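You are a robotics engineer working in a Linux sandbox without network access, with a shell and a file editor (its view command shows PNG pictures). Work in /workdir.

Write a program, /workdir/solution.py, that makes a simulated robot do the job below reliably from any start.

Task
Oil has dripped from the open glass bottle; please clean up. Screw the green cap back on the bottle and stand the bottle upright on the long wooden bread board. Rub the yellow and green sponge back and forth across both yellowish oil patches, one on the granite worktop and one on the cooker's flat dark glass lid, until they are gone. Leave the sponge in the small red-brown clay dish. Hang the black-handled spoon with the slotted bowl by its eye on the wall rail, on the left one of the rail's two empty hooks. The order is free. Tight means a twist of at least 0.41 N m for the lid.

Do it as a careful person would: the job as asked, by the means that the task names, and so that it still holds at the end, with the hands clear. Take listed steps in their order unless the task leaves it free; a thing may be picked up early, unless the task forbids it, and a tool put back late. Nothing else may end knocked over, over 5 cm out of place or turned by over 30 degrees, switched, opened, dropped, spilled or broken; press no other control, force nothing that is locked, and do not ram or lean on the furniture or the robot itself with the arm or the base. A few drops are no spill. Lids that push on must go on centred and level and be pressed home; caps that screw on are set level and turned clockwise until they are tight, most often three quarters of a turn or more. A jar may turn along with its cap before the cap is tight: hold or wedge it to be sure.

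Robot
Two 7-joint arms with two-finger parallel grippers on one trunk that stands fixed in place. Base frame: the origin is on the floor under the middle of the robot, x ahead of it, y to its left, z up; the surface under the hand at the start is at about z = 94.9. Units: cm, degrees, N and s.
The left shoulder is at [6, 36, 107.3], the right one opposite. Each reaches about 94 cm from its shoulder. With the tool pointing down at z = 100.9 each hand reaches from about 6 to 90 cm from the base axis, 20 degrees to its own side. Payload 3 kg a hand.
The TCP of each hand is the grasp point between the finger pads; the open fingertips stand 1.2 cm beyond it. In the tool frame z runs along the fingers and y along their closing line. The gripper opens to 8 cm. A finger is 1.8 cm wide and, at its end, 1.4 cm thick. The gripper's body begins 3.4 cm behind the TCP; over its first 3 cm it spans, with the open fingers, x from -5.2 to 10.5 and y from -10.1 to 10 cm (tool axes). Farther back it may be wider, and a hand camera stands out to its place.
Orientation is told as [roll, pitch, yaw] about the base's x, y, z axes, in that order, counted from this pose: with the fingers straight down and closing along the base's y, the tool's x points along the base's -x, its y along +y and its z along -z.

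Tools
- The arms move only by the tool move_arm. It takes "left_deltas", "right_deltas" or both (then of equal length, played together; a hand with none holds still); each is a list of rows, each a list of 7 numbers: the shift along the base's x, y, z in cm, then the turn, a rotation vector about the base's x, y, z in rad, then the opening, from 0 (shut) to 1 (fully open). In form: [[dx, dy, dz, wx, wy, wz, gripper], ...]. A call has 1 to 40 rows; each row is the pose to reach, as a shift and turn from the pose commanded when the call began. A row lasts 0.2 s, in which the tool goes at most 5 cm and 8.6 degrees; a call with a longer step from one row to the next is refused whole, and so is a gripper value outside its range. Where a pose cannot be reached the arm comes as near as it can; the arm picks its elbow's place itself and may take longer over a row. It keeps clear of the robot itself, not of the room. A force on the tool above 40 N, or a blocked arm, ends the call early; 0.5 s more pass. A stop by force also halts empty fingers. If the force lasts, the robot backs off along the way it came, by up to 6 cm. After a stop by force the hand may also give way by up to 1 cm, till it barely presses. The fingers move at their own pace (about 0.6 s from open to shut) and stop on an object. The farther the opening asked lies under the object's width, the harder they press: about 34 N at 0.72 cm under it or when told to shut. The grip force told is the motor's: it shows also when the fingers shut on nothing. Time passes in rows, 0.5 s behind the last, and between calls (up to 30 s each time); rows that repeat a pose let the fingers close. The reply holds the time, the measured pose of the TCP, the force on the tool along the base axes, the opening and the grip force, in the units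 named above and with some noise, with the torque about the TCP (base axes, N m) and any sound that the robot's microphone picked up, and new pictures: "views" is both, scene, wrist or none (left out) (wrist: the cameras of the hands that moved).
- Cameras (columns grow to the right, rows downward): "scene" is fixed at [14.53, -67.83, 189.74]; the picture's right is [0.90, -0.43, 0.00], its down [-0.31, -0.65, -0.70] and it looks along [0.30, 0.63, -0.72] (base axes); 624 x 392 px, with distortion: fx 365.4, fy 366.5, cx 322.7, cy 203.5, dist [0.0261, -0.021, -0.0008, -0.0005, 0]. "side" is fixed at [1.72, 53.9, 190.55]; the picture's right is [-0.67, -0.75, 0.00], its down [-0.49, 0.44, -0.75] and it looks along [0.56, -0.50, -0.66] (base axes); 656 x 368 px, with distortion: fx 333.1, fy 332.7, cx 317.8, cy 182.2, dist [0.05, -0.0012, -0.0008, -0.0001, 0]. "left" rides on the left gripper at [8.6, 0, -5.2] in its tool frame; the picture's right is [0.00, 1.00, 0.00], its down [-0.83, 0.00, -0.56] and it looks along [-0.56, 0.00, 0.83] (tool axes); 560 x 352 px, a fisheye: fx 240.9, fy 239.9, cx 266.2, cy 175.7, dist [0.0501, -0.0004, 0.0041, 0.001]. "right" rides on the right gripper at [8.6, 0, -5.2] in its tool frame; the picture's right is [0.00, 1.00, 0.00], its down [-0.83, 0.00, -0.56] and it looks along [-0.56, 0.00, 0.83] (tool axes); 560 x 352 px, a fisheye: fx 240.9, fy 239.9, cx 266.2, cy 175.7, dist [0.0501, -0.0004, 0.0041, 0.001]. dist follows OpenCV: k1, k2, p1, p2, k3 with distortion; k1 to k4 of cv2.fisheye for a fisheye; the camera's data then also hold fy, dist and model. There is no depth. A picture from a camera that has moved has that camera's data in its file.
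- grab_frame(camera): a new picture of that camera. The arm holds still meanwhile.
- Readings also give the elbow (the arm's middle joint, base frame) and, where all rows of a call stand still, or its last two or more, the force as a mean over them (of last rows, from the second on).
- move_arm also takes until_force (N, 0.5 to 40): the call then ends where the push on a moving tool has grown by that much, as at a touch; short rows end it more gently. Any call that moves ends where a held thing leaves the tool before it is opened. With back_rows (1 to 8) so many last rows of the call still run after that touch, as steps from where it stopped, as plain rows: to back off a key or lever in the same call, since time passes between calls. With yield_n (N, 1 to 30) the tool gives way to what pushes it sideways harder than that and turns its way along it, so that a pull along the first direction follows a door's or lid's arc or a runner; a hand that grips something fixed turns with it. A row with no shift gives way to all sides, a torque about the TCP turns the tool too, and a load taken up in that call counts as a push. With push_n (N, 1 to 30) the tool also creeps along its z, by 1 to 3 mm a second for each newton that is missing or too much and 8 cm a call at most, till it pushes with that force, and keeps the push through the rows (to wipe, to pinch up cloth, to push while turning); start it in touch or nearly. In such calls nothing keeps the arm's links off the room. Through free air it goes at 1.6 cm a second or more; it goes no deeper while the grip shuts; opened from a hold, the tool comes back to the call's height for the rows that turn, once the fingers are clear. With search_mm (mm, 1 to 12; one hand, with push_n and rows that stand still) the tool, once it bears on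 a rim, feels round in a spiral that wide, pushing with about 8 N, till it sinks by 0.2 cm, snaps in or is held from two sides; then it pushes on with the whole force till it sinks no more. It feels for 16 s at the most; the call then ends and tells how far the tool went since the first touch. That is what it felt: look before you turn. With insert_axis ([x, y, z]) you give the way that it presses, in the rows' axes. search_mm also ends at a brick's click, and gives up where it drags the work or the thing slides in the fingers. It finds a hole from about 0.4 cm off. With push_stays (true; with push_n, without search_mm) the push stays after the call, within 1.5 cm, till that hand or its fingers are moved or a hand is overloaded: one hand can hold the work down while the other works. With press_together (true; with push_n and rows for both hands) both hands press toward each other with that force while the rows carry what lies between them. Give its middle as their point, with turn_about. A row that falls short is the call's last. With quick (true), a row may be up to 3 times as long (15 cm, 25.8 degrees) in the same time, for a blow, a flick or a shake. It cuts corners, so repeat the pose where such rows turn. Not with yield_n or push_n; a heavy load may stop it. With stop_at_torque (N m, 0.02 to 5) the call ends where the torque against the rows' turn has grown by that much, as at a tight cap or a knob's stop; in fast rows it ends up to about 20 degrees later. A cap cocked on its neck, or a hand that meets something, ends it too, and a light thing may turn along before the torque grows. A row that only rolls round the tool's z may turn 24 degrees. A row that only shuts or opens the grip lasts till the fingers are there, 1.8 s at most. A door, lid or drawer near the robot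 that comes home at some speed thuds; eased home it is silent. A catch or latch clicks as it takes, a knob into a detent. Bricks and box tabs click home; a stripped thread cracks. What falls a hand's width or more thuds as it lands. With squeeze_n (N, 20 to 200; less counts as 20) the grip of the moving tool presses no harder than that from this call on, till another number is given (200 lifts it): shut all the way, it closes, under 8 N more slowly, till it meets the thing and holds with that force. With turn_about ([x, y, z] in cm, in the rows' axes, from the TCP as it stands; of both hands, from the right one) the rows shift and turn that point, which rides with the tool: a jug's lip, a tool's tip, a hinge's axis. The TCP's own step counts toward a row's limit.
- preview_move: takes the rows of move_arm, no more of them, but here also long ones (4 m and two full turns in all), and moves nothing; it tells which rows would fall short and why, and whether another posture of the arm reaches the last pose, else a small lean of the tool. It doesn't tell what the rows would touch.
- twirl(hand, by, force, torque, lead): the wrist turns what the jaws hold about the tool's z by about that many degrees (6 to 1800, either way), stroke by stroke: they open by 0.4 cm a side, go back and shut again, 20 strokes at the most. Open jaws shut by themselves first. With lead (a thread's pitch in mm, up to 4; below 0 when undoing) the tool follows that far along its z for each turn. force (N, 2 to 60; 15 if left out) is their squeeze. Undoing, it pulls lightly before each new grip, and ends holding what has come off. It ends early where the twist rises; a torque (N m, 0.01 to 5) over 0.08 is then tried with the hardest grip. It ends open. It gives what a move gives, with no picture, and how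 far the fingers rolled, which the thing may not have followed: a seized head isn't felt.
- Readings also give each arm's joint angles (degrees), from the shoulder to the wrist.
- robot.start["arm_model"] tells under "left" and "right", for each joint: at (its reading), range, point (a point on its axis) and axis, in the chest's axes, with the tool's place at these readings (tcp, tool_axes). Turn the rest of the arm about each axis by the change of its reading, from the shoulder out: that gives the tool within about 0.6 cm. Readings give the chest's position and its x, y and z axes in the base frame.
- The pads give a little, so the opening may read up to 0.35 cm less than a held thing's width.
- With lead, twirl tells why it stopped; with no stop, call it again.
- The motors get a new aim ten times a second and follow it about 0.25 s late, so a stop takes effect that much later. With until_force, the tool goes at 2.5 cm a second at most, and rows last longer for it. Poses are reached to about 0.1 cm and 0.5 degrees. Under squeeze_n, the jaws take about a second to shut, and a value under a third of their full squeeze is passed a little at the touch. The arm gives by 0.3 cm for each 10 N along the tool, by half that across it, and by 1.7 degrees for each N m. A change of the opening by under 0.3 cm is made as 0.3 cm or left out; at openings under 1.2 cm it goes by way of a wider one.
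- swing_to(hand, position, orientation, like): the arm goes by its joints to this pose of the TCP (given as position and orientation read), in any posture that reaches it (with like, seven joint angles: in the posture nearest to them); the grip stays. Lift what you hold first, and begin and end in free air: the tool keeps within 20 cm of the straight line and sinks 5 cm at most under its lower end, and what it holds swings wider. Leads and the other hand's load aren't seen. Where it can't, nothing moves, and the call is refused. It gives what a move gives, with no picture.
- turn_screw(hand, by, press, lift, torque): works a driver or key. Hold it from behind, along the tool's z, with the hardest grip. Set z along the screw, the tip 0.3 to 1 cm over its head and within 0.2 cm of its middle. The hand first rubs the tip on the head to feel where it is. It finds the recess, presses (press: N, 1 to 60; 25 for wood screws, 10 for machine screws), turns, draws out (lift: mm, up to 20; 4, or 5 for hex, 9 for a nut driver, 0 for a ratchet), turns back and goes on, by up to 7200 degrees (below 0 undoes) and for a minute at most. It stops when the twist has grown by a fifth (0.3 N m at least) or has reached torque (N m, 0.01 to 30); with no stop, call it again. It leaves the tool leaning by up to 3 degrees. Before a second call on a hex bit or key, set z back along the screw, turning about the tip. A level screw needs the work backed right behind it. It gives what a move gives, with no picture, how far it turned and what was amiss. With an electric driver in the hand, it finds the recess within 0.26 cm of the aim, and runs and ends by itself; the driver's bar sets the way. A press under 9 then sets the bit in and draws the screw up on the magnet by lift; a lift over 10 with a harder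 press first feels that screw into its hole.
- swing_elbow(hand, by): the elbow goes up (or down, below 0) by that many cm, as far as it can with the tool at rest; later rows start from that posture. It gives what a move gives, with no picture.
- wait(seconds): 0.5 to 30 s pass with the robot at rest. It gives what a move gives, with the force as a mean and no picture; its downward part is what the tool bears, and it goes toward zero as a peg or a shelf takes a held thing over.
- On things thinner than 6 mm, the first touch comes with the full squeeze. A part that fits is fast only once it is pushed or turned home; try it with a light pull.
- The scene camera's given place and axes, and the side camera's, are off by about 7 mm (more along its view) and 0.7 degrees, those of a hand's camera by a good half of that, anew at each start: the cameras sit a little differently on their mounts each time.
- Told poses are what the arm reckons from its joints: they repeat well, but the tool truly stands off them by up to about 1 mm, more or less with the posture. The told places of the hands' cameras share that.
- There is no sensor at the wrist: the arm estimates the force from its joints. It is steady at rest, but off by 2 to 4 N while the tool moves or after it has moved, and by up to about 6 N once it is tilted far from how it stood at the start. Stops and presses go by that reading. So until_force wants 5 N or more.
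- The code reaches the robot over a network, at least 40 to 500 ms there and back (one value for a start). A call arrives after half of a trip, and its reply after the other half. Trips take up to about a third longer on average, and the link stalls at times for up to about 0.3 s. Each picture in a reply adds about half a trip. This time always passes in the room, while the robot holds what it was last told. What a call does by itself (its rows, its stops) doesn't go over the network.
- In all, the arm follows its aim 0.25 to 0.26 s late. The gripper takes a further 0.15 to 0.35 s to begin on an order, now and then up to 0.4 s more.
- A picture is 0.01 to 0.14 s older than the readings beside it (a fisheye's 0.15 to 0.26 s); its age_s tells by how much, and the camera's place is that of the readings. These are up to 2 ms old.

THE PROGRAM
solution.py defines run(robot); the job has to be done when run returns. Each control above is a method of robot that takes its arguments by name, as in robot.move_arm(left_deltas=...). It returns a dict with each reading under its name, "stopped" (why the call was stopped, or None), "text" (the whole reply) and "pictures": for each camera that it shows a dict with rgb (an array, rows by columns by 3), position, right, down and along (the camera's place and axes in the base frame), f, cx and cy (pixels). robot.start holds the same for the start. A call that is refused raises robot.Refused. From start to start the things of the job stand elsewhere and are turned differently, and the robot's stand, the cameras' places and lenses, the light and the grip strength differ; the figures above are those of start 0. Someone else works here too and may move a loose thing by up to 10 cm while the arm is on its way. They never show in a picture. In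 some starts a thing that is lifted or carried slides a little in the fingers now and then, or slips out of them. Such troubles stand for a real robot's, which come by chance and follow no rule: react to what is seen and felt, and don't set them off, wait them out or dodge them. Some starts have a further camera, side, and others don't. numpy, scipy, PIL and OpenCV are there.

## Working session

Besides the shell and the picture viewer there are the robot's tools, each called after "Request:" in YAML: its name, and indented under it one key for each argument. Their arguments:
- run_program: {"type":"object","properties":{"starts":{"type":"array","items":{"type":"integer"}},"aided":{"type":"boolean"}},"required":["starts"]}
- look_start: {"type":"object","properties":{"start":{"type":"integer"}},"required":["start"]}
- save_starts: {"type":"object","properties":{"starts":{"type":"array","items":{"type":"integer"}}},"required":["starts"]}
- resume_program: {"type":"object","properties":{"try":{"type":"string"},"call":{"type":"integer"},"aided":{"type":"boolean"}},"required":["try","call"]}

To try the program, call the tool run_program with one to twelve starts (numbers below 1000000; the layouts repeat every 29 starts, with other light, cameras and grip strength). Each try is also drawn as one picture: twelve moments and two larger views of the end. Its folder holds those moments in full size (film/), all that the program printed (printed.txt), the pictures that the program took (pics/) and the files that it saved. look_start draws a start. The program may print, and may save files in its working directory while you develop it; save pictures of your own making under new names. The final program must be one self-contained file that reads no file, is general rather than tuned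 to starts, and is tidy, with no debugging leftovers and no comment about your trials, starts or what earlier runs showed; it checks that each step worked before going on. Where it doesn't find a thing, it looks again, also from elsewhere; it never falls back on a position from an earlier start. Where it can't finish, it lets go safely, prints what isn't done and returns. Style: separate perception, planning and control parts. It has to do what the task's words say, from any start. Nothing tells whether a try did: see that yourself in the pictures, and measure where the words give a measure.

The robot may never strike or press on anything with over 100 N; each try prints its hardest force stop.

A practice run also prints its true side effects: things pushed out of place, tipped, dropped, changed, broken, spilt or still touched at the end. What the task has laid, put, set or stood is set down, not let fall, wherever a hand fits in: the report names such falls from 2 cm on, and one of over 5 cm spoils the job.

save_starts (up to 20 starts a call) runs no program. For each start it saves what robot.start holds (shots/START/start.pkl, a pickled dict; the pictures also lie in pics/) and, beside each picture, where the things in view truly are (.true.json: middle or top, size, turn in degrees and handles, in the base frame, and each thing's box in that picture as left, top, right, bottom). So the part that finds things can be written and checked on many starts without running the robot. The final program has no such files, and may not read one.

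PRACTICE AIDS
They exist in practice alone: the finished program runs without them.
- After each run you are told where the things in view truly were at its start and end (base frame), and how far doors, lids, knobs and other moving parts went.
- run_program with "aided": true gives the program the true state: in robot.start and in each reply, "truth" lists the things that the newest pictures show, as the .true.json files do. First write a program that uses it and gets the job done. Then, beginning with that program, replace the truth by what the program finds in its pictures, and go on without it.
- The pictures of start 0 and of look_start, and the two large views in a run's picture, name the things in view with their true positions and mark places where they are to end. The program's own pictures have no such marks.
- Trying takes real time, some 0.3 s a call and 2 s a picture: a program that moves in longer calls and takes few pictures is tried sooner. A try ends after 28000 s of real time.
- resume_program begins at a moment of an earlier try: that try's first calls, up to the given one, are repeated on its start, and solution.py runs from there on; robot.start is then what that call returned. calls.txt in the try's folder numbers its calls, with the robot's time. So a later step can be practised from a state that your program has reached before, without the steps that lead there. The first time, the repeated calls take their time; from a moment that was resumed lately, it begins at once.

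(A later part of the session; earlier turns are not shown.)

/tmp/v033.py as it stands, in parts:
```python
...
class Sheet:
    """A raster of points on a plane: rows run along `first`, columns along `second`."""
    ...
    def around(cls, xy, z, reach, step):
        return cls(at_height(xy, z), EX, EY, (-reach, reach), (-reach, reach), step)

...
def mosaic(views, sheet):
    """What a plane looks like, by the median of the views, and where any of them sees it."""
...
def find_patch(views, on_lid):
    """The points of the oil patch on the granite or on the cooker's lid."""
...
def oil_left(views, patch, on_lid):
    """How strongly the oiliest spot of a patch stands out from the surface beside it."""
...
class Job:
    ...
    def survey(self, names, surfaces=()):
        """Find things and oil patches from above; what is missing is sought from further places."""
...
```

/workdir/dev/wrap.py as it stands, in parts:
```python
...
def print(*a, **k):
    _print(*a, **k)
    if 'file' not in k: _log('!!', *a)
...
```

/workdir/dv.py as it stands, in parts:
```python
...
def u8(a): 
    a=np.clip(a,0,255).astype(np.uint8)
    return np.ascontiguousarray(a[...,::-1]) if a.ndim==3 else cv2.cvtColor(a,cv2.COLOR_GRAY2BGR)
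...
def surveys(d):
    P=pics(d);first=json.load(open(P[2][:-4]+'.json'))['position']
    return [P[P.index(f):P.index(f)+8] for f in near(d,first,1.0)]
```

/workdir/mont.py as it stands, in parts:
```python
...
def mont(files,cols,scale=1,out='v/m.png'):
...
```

Request:
run_program:
  starts: [257740,978464,351715,590189,10802]

```text
start 257740: the program ran to its end; ended at 421 s after 143 calls; force stops 0; side effects: none; picture: runs/034_start257740/film.png
truly, at the start (base frame, cm): screw-top oil bottle middle [51.1, 17.5, 107.3], turned -22.0 degrees; long bread board middle [70.0, 1.5, 95.7], turned -89.0 degrees; sponge middle [44.2, -13.0, 96.5]; small clay dish middle [35.3, 39.9, 96.8], turned 138.0 degrees; slotted spoon middle [66.6, 28.2, 95.7], turned -90.0 degrees; tool rail hook 6 top [84.8, -3.0, 137.1], turned -90.0 degrees
truly, at the end (base frame, cm): screw-top oil bottle middle [65.7, -16.2, 108.9], turned -76.0 degrees; long bread board middle [70.0, 1.5, 95.7], turned -89.0 degrees; sponge middle [35.3, 40.2, 97.3]; small clay dish middle [35.3, 40.1, 96.8], turned 138.0 degrees; slotted spoon middle [85.0, -3.0, 120.7], turned 103.0 degrees; tool rail hook 6 top [84.8, -3.0, 137.1], turned -90.0 degrees; lid middle [65.7, -16.2, 120.9], turned -26.0 degrees; coffee cup middle [69.2, 63.6, 119.6], turned 71.0 degrees
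truly, parts that move: oven dial turns from 0 (shut) to 240 (open) degrees: 0 at the start, 0 to 0 on the way, 0 at the end; cooker glass lid turns from 0 (shut) to 90 (open) degrees: -0 at the start, -0 to -0 on the way, -0 at the end; front left burner knob turns from 0 (shut) to 180 (open) degrees: 0 at the start, 0 to 0 on the way, 0 at the end; back left burner knob turns from 0 (shut) to 180 (open) degrees: 0 at the start, 0 to 0 on the way, 0 at the end; middle burner knob turns from 0 (shut) to 180 (open) degrees: 0 at the start, 0 to 0 on the way, 0 at the end
The job is done.

start 978464: the program ran to its end; ended at 360 s after 138 calls; force stops 0; side effects: none; picture: runs/034_start978464/film.png
truly, at the start (base frame, cm): screw-top oil bottle middle [38.6, 7.7, 107.3], turned -74.0 degrees; long bread board middle [70.0, -8.5, 95.7], turned -89.0 degrees; sponge middle [42.9, -26.2, 96.5]; small clay dish middle [56.8, 32.7, 96.8], turned -18.0 degrees; slotted spoon middle [66.6, 18.2, 95.7], turned -90.0 degrees; tool rail hook 6 top [84.8, -13.0, 137.1], turned -90.0 degrees
truly, at the end (base frame, cm): screw-top oil bottle middle [70.0, 3.0, 108.9], turned -98.0 degrees; long bread board middle [70.0, -8.5, 95.7], turned -89.0 degrees; sponge middle [56.8, 32.8, 97.3]; small clay dish middle [56.8, 32.7, 96.8], turned -18.0 degrees; slotted spoon middle [85.0, -13.0, 120.7], turned 104.0 degrees; tool rail hook 6 top [84.8, -13.0, 137.1], turned -90.0 degrees; coffee cup middle [69.2, 53.6, 119.6], turned 71.0 degrees; lid middle [70.0, 3.0, 120.9], turned 8.0 degrees; microwave time dial middle [62.1, 71.3, 111.9], turned to -0.0 degrees (shut 0.0, open 330.0); coffee cup middle [69.1, 56.9, 105.1], turned 7.0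 degrees; coffee cup middle [71.4, 59.8, 117.2], turned -58.0 degrees; coffee cup middle [75.9, 53.4, 117.5], turned -164.0 degrees; coffee cup middle [73.2, 52.5, 104.9], turned 137.0 degrees; microwave start button middle [64.2, 70.2, 105.4], slid to -0.0 (shut 0.0, open 0.3)
truly, parts that move: microwave time dial turns from 0 (shut) to 330 (open) degrees: -0 at the start, -0 to -0 on the way, -0 at the end; microwave start button slides from 0 (shut) to 3 (open) mm: -0 at the start, -0 to -0 on the way, -0 at the end; microwave stop button slides from 0 (shut) to 3 (open) mm: -0 at the start, -0 to -0 on the way, -0 at the end; cooker glass lid turns from 0 (shut) to 90 (open) degrees: -0 at the start, -0 to -0 on the way, -0 at the end; oven dial turns from 0 (shut) to 240 (open) degrees: 0 at the start, 0 to 0 on the way, 0 at the end; front left burner knob turns from 0 (shut) to 180 (open) degrees: 0 at the start, 0 to 0 on the way, 0 at the end
The job is done.

start 351715: the program ran to its end; ended at 407 s after 151 calls; force stops 0; side effects: none; picture: runs/034_start351715/film.png
truly, at the start (base frame, cm): screw-top oil bottle middle [35.6, 7.1, 107.3], turned -29.0 degrees; long bread board middle [65.0, -3.5, 95.7], turned -89.0 degrees; sponge middle [29.0, -21.7, 96.5]; small clay dish middle [37.6, 48.5, 96.8], turned 28.0 degrees; slotted spoon middle [61.6, 23.2, 95.7], turned -90.0 degrees; tool rail hook 6 top [79.8, -8.0, 137.1], turned -90.0 degrees
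truly, at the end (base frame, cm): screw-top oil bottle middle [64.8, 8.1, 108.9], turned -56.0 degrees; long bread board middle [65.0, -3.5, 95.7], turned -89.0 degrees; sponge middle [37.6, 48.6, 97.3]; small clay dish middle [37.6, 48.5, 96.8], turned 28.0 degrees; slotted spoon middle [80.0, -8.0, 120.7], turned 101.0 degrees; tool rail hook 6 top [79.8, -8.0, 137.1], turned -90.0 degrees; coffee cup middle [64.2, 58.6, 119.6], turned 71.0 degrees; lid middle [64.8, 8.1, 120.9], turned -6.0 degrees; coffee cup middle [64.1, 61.9, 105.1], turned 7.0 degrees; coffee cup middle [66.4, 64.8, 117.2], turned -58.0 degrees; coffee cup middle [70.9, 58.4, 117.5], turned -164.0 degrees; coffee cup middle [68.2, 57.5, 104.9], turned 137.0 degrees; serving spoon middle [80.1, -19.5, 119.6], turned -90.0 degrees; microwave time dial middle [57.1, 76.3, 111.9], turned to -0.0 degrees (shut 0.0, open 330.0); mug tree middle [68.0, 61.0, 113.5], turned -65.0 degrees; microwave stop button middle [55.2, 77.6, 105.4], slid to -0.0 (shut 0.0, open 0.3)
truly, parts that move: microwave time dial turns from 0 (shut) to 330 (open) degrees: -0 at the start, -0 to -0 on the way, -0 at the end; microwave stop button slides from 0 (shut) to 3 (open) mm: -0 at the start, -0 to -0 on the way, -0 at the end; microwave start button slides from 0 (shut) to 3 (open) mm: -0 at the start, -0 to -0 on the way, -0 at the end; top green drawer slides from 0 (shut) to 390 (open) mm: 0 at the start, 0 to 0 on the way, 0 at the end; oven dial turns from 0 (shut) to 240 (open) degrees: 0 at the start, 0 to 0 on the way, 0 at the end; cooker glass lid turns from 0 (shut) to 90 (open) degrees: -0 at the start, -0 to -0 on the way, -0 at the end; microwave door turns from 0 (shut) to 92 (open) degrees: 0 at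 the start, 0 to 0 on the way, 0 at the end
The job is done.

start 590189: the program ran to its end; ended at 413 s after 155 calls; force stops 0; side effects: none; picture: runs/034_start590189/film.png
truly, at the start (base frame, cm): screw-top oil bottle middle [37.5, 3.1, 107.3], turned -17.0 degrees; long bread board middle [65.0, -8.5, 95.7], turned -89.0 degrees; sponge middle [33.0, -27.1, 96.5]; small clay dish middle [36.5, 32.8, 96.8], turned 45.0 degrees; slotted spoon middle [61.6, 18.2, 95.7], turned -90.0 degrees; tool rail hook 6 top [79.8, -13.0, 137.1], turned -90.0 degrees
truly, at the end (base frame, cm): screw-top oil bottle middle [64.8, 3.3, 108.9], turned -47.0 degrees; long bread board middle [65.0, -8.5, 95.7], turned -89.0 degrees; sponge middle [36.5, 32.9, 97.3]; small clay dish middle [36.5, 32.8, 96.8], turned 45.0 degrees; slotted spoon middle [79.9, -13.1, 120.7], turned 100.0 degrees; tool rail hook 6 top [79.8, -13.0, 137.1], turned -90.0 degrees; coffee cup middle [64.2, 53.6, 119.6], turned 71.0 degrees; lid middle [64.8, 3.3, 120.8], turned 3.0 degrees; coffee cup middle [64.2, 56.9, 105.1], turned 7.0 degrees; coffee cup middle [70.9, 53.4, 117.5], turned -164.0 degrees; coffee cup middle [68.2, 52.5, 104.9], turned 137.0 degrees; microwave stop button middle [55.2, 72.6, 105.4], slid to -0.0 (shut 0.0, open 0.3); microwave start button middle [59.2, 70.2, 105.4], slid to -0.0 (shut 0.0, open 0.3); mug tree middle [68.0, 56.0, 113.5], turned -65.0 degrees; serving spoon middle [80.0, -24.5, 119.6], turned -90.0 degrees; tea strainer middle [80.0, -5.5, 127.1], turned -90.0 degrees
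truly, parts that move: microwave time dial turns from 0 (shut) to 330 (open) degrees: -0 at the start, -0 to -0 on the way, -0 at the end; microwave stop button slides from 0 (shut) to 3 (open) mm: -0 at the start, -0 to -0 on the way, -0 at the end; microwave start button slides from 0 (shut) to 3 (open) mm: -0 at the start, -0 to -0 on the way, -0 at the end; top green drawer slides from 0 (shut) to 390 (open) mm: 0 at the start, 0 to 0 on the way, 0 at the end; cooker glass lid turns from 0 (shut) to 90 (open) degrees: -0 at the start, -0 to -0 on the way, -0 at the end; front left burner knob turns from 0 (shut) to 180 (open) degrees: 0 at the start, 0 to 0 on the way, 0 at the end; oven dial turns from 0 (shut) to 240 (open) degrees: 0 at the start, 0 to 0 on the way, 0 at the end
The job is done.

start 10802: the program ran to its end; ended at 394 s after 140 calls; force stops 0; side effects: none; picture: runs/034_start10802/film.png
truly, at the start (base frame, cm): screw-top oil bottle middle [49.1, 9.7, 107.3], turned -99.0 degrees; long bread board middle [68.0, -6.1, 95.7], turned -93.0 degrees; sponge middle [40.3, -17.4, 96.5]; small clay dish middle [48.7, 37.9, 96.8], turned -34.0 degrees; slotted spoon middle [66.6, 23.0, 95.7], turned -90.0 degrees; tool rail hook 6 top [84.8, -8.0, 137.1], turned -90.0 degrees
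truly, at the end (base frame, cm): screw-top oil bottle middle [68.3, 7.6, 108.9], turned -109.0 degrees; long bread board middle [68.0, -6.1, 95.7], turned -93.0 degrees; sponge middle [48.7, 37.9, 97.3]; small clay dish middle [48.7, 37.9, 96.8], turned -34.0 degrees; slotted spoon middle [85.3, -8.1, 120.7], turned 86.0 degrees; tool rail hook 6 top [84.8, -8.0, 137.1], turned -90.0 degrees; coffee cup middle [69.2, 58.6, 119.6], turned 71.0 degrees; lid middle [68.3, 7.6, 120.9], turned -3.0 degrees; coffee cup middle [69.2, 61.9, 105.1], turned 7.0 degrees; coffee cup middle [71.5, 64.8, 117.2], turned -58.0 degrees
truly, parts that move: top green drawer slides from 0 (shut) to 390 (open) mm: 0 at the start, 0 to 0 on the way, 0 at the end; oven dial turns from 0 (shut) to 240 (open) degrees: 0 at the start, 0 to 0 on the way, 0 at the end; cooker glass lid turns from 0 (shut) to 90 (open) degrees: -0 at the start, -0 to -0 on the way, -0 at the end; microwave time dial turns from 0 (shut) to 330 (open) degrees: -0 at the start, -0 to -0 on the way, -0 at the end; microwave start button slides from 0 (shut) to 3 (open) mm: -0 at the start, -0 to -0 on the way, -0 at the end; microwave stop button slides from 0 (shut) to 3 (open) mm: -0 at the start, -0 to -0 on the way, -0 at the end
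The job is done.
```

```bash
cd /workdir; sed -n 12,40p dv.py | cut -c1-220; cat mont.py; ls runs/033_start491701 runs/033_start491701/film; ls runs/033_start491701/pics/*.png | xargs -n1 basename | tr '\n' ' '; grep -n "def work_area" -A6 src/*.py; grep -n "def oil_left" -A14 src/c_find.py
```

```text
    a=np.clip(a,0,255).astype(np.uint8)
    return np.ascontiguousarray(a[...,::-1]) if a.ndim==3 else cv2.cvtColor(a,cv2.COLOR_GRAY2BGR)
def truth(s):
    T={}
    for f in glob.glob(f'/workdir/shots/{s%29}/pics/*.true.json'):
        for t in json.load(open(f))['things']: T[t['name'].split()[-1]]=t
    return T
def pics(d): return sorted(glob.glob(f'{d}/pics/*_left.png')+glob.glob(f'{d}/pics/*_right.png'))
def survey(d,pat='00[0-6]'):
    fs=sorted(glob.glob(f'{d}/pics/{pat}_[lr]*.png')) if '004_' in d else pics(d)[2:10]
    c=f'{d}/cal.pkl'.replace('/','_');c='v/'+c
    if os.path.exists(c): m,bal=pickle.load(open(c,'rb'))
    else:
        vs=[V(f) for f in fs];m=calibrate_mounts(vs) if len(vs)>2 else {h:np.zeros(6) for h in HANDS};bal={h:calibrate_balance([v for v in vs if v.hand==h]) for h in HANDS};pickle.dump((m,bal),open(c,'wb'))
    def mk(f):
        f=f if '/' in f else f'{d}/pics/{f}'
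        h='left' if 'left' in os.path.basename(f) else 'right';return View(h,load(f),m[h],bal[h])
    return [mk(f) for f in fs],mk

def listing(d):
    for f in pics(d):
        j=json.load(open(f[:-4]+'.json'));print(os.path.basename(f),np.array(j['position']),np.array(j['along']))
def near(d,p,r=3):
    return [f for f in pics(d) if distance(json.load(open(f[:-4]+'.json'))['position'],p)<r]
def surveys(d):
    P=pics(d);first=json.load(open(P[2][:-4]+'.json'))['position']
    return [P[P.index(f):P.index(f)+8] for f in near(d,first,1.0)]
import sys,cv2,numpy as np
def mont(files,cols,scale=1,out='v/m.png'):
    ims=[cv2.imread(f) if isinstance(f,str) else f for f in files]
    ims=[cv2.resize(i,None,fx=scale,fy=scale,interpolation=cv2.INTER_CUBIC if scale>1 else cv2.INTER_AREA) for i in ims]
    h=max(i.shape[0] for i in ims);w=max(i.shape[1] for i in ims)
    rows=(len(ims)+cols-1)//cols
    M=np.zeros((rows*h,cols*w,3),np.uint8)
    for k,i in enumerate(ims):
        r,c=divmod(k,cols);M[r*h:r*h+i.shape[0],c*w:c*w+i.shape[1]]=i
        if isinstance(files[k],str): cv2.putText(M,files[k].replace('shots/','').replace('pics/','')[-28:-4],(c*w+3,r*h+12),0,.4,(0,255,255),1)
    cv2.imwrite(out,M)
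if __name__=='__main__':
    mont(sys.argv[3:],int(sys.argv[1]),float(sys.argv[2]))
runs/033_start491701:
calls.txt
film
film.png
pics
printed.txt
solution.py

runs/033_start491701/film:
00_0s.png
01_20s.png
02_42s.png
03_63s.png
04_79s.png
05_99s.png
06_161s.png
07_192s.png
08_232s.png
09_275s.png
10_330s.png
11_383s.png
000_left.png 000_right.png 000_scene.png 000_side.png 005_left.png 005_right.png 007_left.png 007_right.png 010_left.png 010_right.png 013_left.png 013_right.png 017_left.png 017_right.png 020_left.png 020_right.png 025_right.png 032_right.png 040_right.png 042_right.png 048_right.png 050_right.png 055_right.png 060_right.png 072_right.png 080_right.png 083_right.png 123_left.png 123_right.png 126_left.png 126_right.png 128_left.png 128_right.png 130_left.png 130_right.png 135_left.png 141_left.png 146_left.png 150_right.png 159_right.png 166_right.png 171_right.png src/c_find.py:61:def work_area(z, step=0.25):
src/c_find.py-62-    return Sheet.level(z, (18, 92), (-75, 68), step)
src/c_find.py-63-
src/c_find.py-64-
src/c_find.py-65-def rectangle(points):
src/c_find.py-66-    """The smallest rectangle round level points: the thing, its length and its width."""
src/c_find.py-67-    centre, (a, b), angle = cv2.minAreaRect(np.ascontiguousarray(points[:, :2], np.float32))
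359:def oil_left(views, patch, on_lid):
360-    """How strongly the oiliest spot of a patch stands out from the surface beside it."""
361-    sheet = Sheet.around(patch.mean(axis=0), patch[0, 2], 11, 0.25)
362-    apart = distance(sheet.points[..., None, :], patch[::3]).min(axis=-1)
363-    oily, surface = oil_contrast(sheet, *mosaic(views, sheet), on_lid)
364-    beside = surface & (apart > 1.0) & (apart < 4.0)
365-    background = sheet.blur(oily * beside, 2.0) / np.maximum(sheet.blur(beside, 2.0), 0.001)
366-    return sheet.blur((oily - background) * surface, 0.4)[apart < 0.5].max()
367-
368-
```

```bash
cd /workdir; cat > t47.py <<'E'
from dv import *
ims=[]
ds=sorted(glob.glob('runs/03[34]_start*'))
for d in ds:
    vs,mk=survey(d);S=surveys(d);after=[mk(f) for f in S[-1]]
    out=[]
    for lid in (False,True):
        p=find_patch(vs,lid);sh=Sheet.around(p.mean(0),p[0,2],13,0.1)
        for tag,v in (('before',vs),('after',after)):
            im=u8(mosaic(v,sh)[0]*(2.5 if lid else 1.2));cv2.putText(im,d.split('start')[1]+' '+tag,(3,12),0,.4,(255,0,255),1);ims.append(im);out.append(round(float(oil_left(v,p,lid)),2))
    print(d,len(S),out,open(d+'/printed.txt').read().strip(),sum('twirl' in l for l in open(d+'/calls.txt')))
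mont(ims[:20],4,1,'v/oilA.png');mont(ims[20:],4,1,'v/oilB.png')
mont([sorted(glob.glob(d+'/film/*.png'))[-1] for d in ds],3,0.8,'v/ends.png')
E
python3 t47.py; cmp solution.py /tmp/v033.py && cmp solution.py runs/034_start10802/solution.py && echo same; grep -niE "trial|debug|todo|start [0-9]|earlier run|pickle|open\(" solution.py; sed -n 1,30p solution.py
```

```text
runs/033_start130375 2 [1.23, 0.11, 1.45, 0.28] The job is done. 1
runs/033_start298902 2 [1.64, 0.23, 1.31, 0.18] The job is done. 1
runs/033_start491701 2 [1.7, 0.13, 1.55, 0.27] The job is done. 1
runs/033_start641793 2 [1.19, 0.13, 1.22, 0.19] The job is done. 1
runs/033_start981254 2 [1.47, 0.11, 1.34, 0.28] The job is done. 1
runs/034_start10802 2 [1.02, 0.14, 1.27, 0.21] The job is done. 1
runs/034_start257740 2 [1.38, 0.16, 1.39, 0.35] The job is done. 1
runs/034_start351715 2 [1.28, 0.16, 1.26, 0.17] The job is done. 1
runs/034_start590189 2 [1.59, 0.14, 1.56, 0.35] The job is done. 1
runs/034_start978464 2 [1.27, 0.11, 1.38, 0.35] The job is done. 1
same
"""Clean up the oil: cap the bottle on the board, wipe both patches, stow the sponge, hang the spoon.

Lengths are in cm, angles in degrees, forces in N; places are in the robot's base frame.
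"""
import itertools
from contextlib import contextmanager, suppress
from dataclasses import dataclass

import cv2
import numpy as np
from scipy import ndimage, optimize, signal
from scipy.spatial.transform import Rotation

HANDS = ("left", "right")
SIDE = {"left": 1, "right": -1}
OTHER = {"left": "right", "right": "left"}
EX, EY, EZ = np.eye(3)
DOWN = np.diag([-1.0, 1.0, -1.0])
FULL_OPENING = 8.0
FINGERTIP = 1.2
DECK_FRONT = 29.0  # nearer than this, the cameras see the robot's own deck

# The sizes of the things of the job.
WORKTOP, LID_TOP = 94.9, 94.7
BOTTLE_HEIGHT, BOTTLE_RADIUS, COLLAR_HEIGHT = 24.8, 3.3, 23.0
CAP_HEIGHT, CAP_RADIUS = 1.6, 1.65
BOARD_SIZE = (46.0, 20.0, 1.6)
SPONGE_SIZE, SCOURER = (9.0, 6.0, 3.2), 0.7
DISH_RADIUS, DISH_HEIGHT = 6.2, 3.9
HANDLE_SIZE = (12.0, 1.6, 0.5)
```

View /workdir/v/oilA.png

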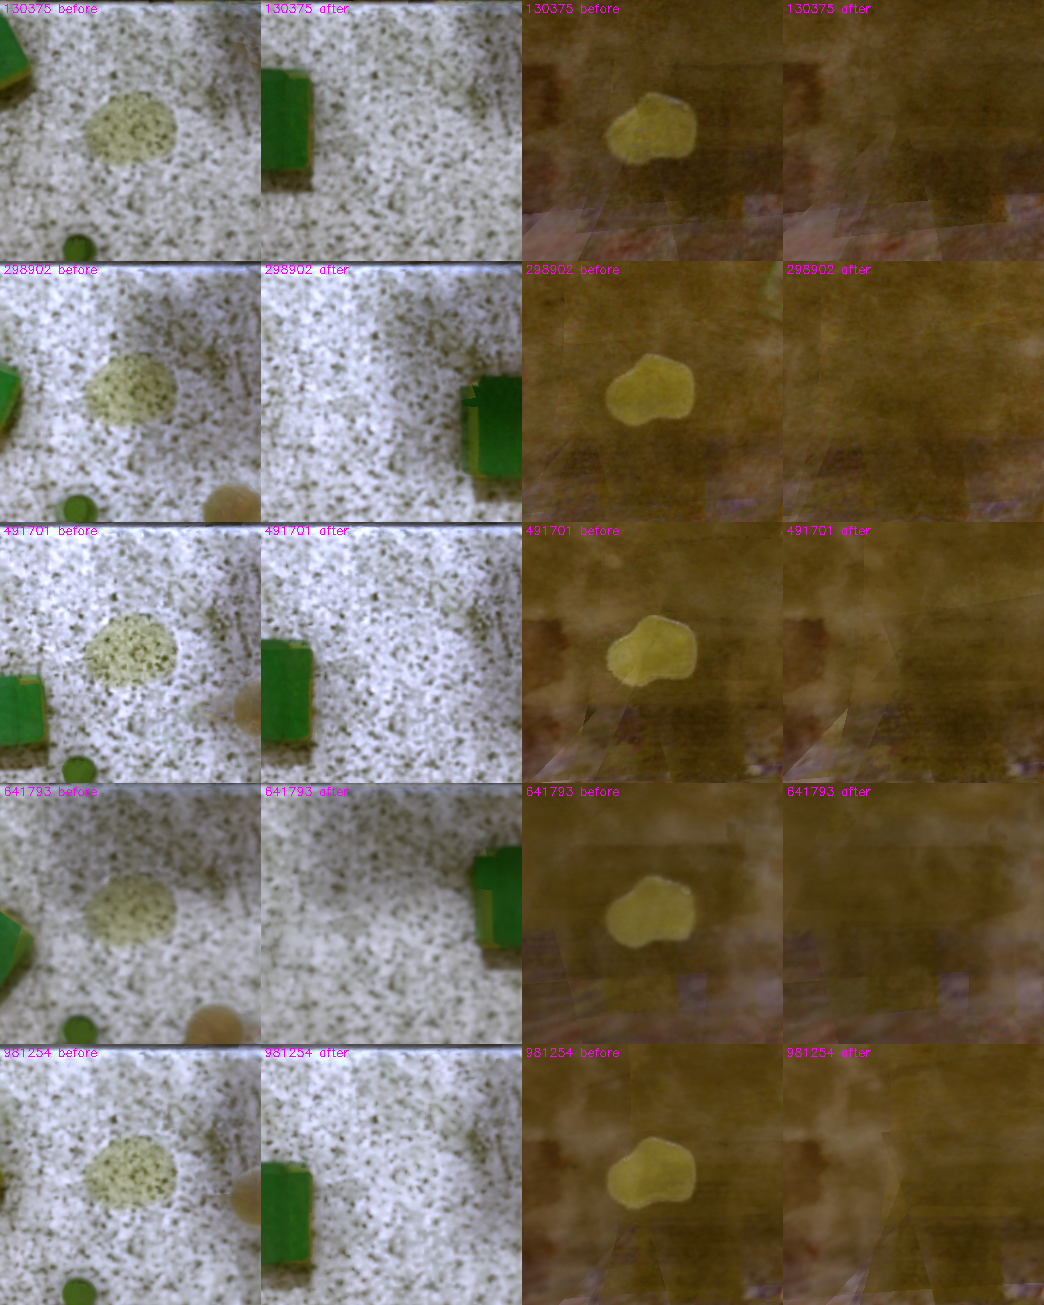

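View /workdir/v/oilB.png

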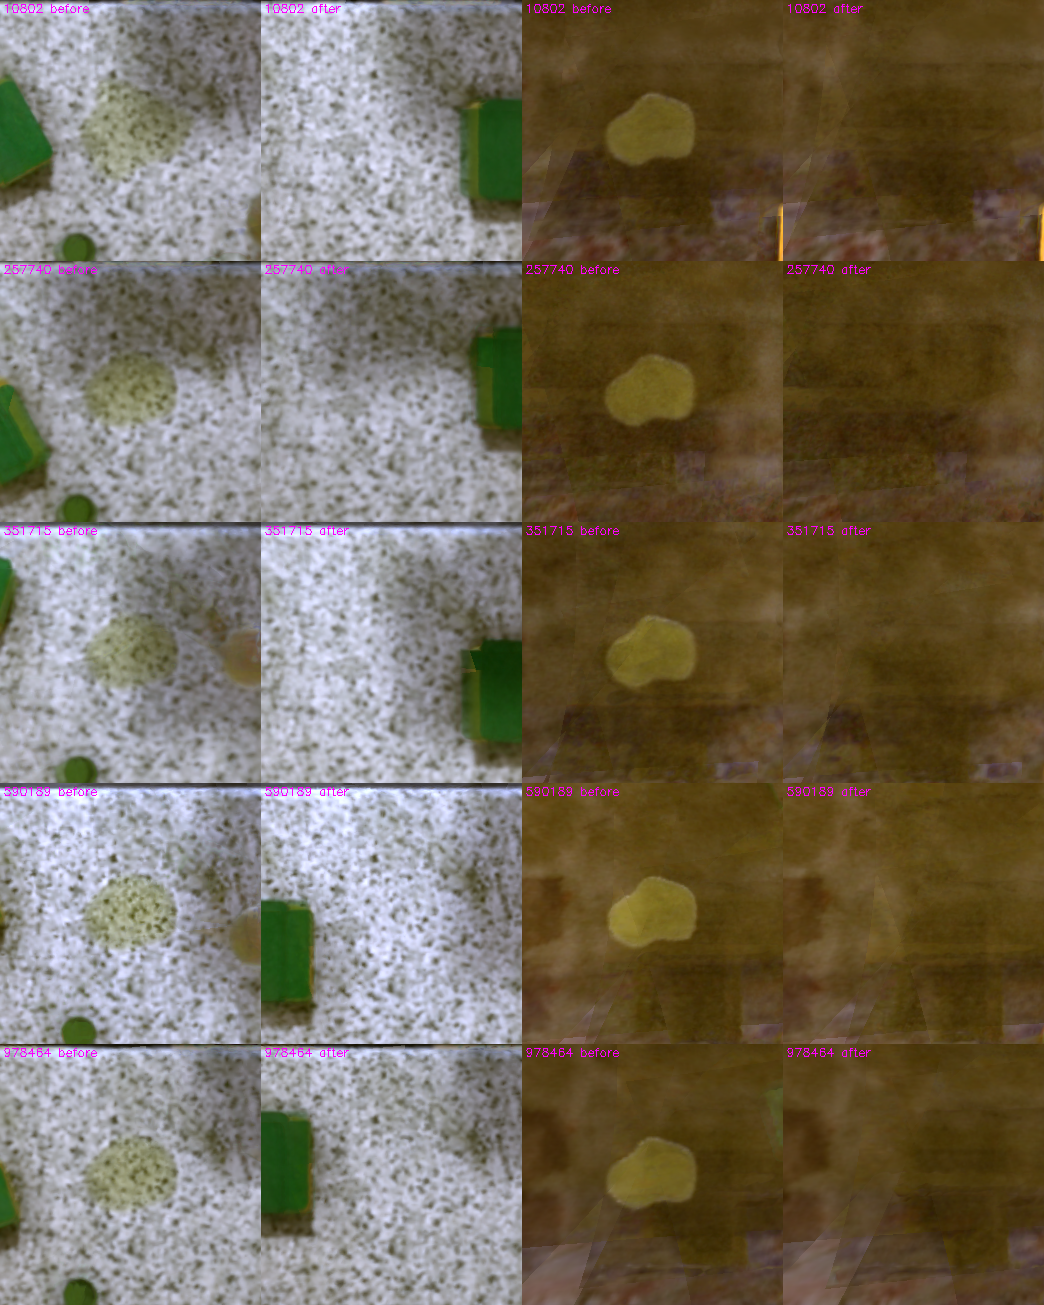

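View /workdir/v/ends.png

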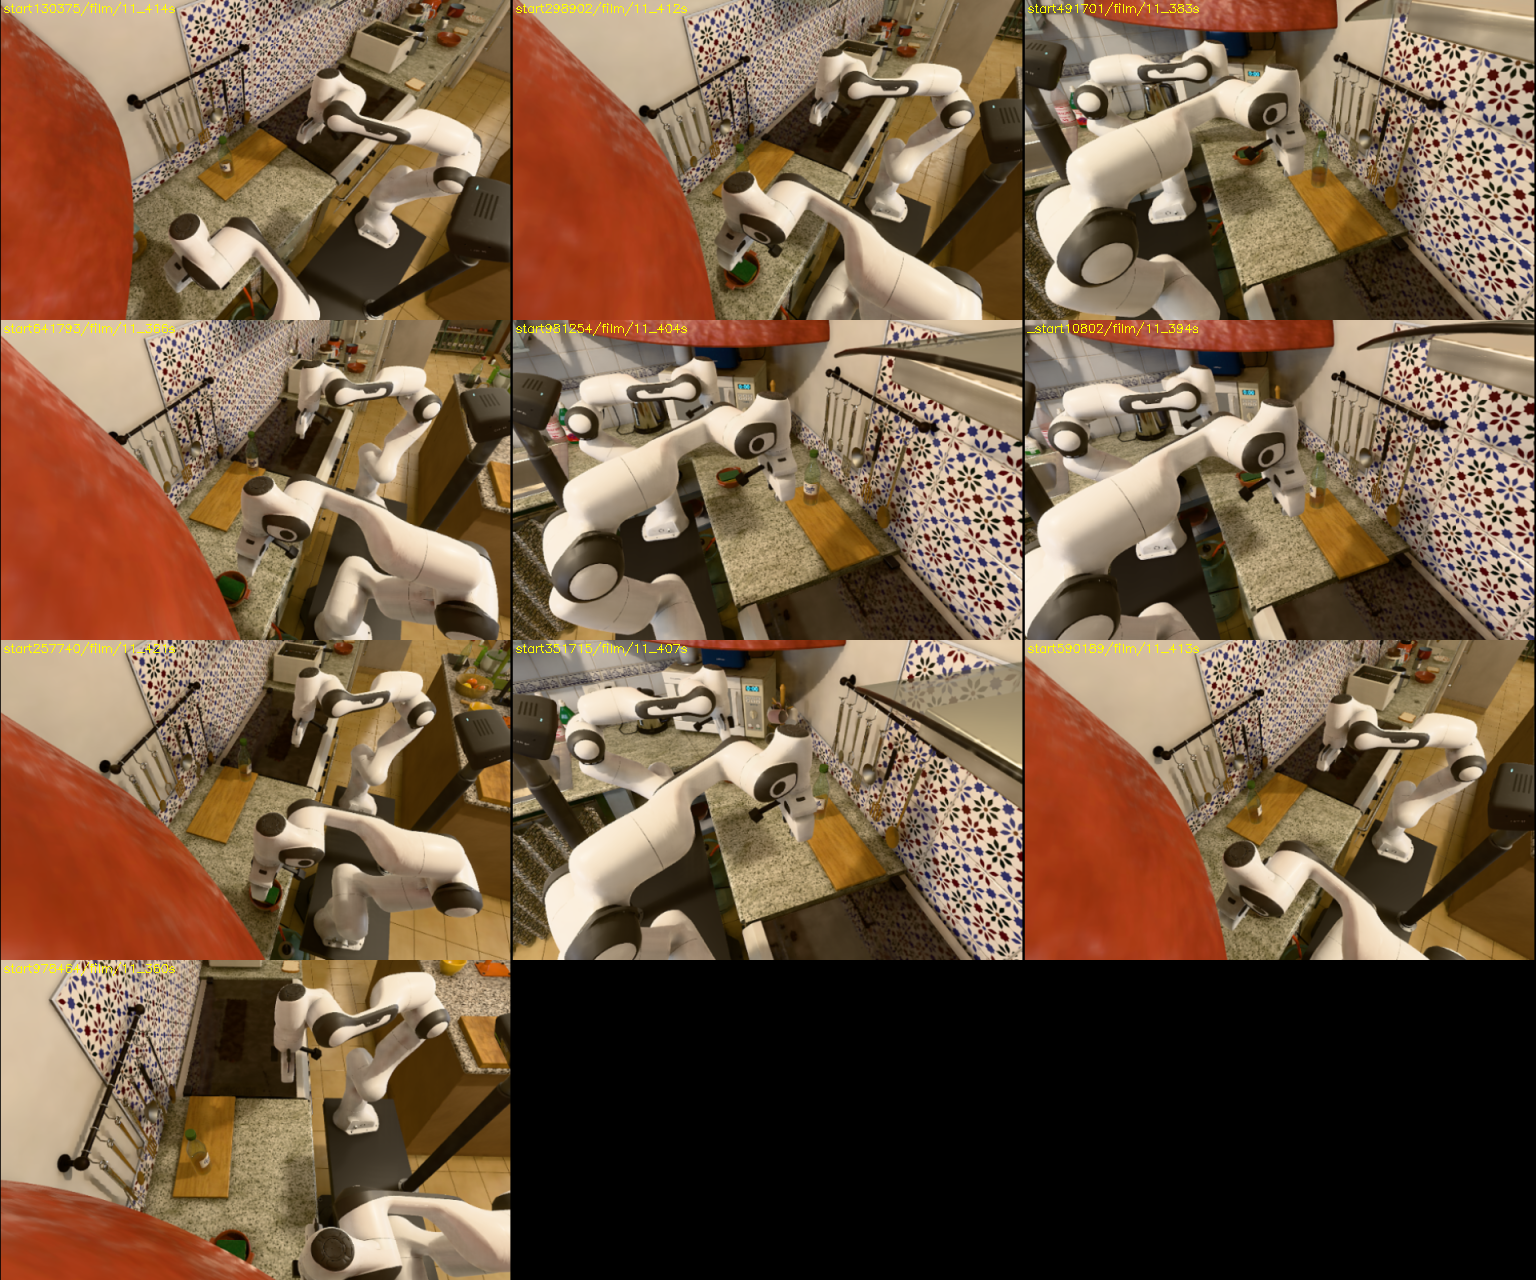

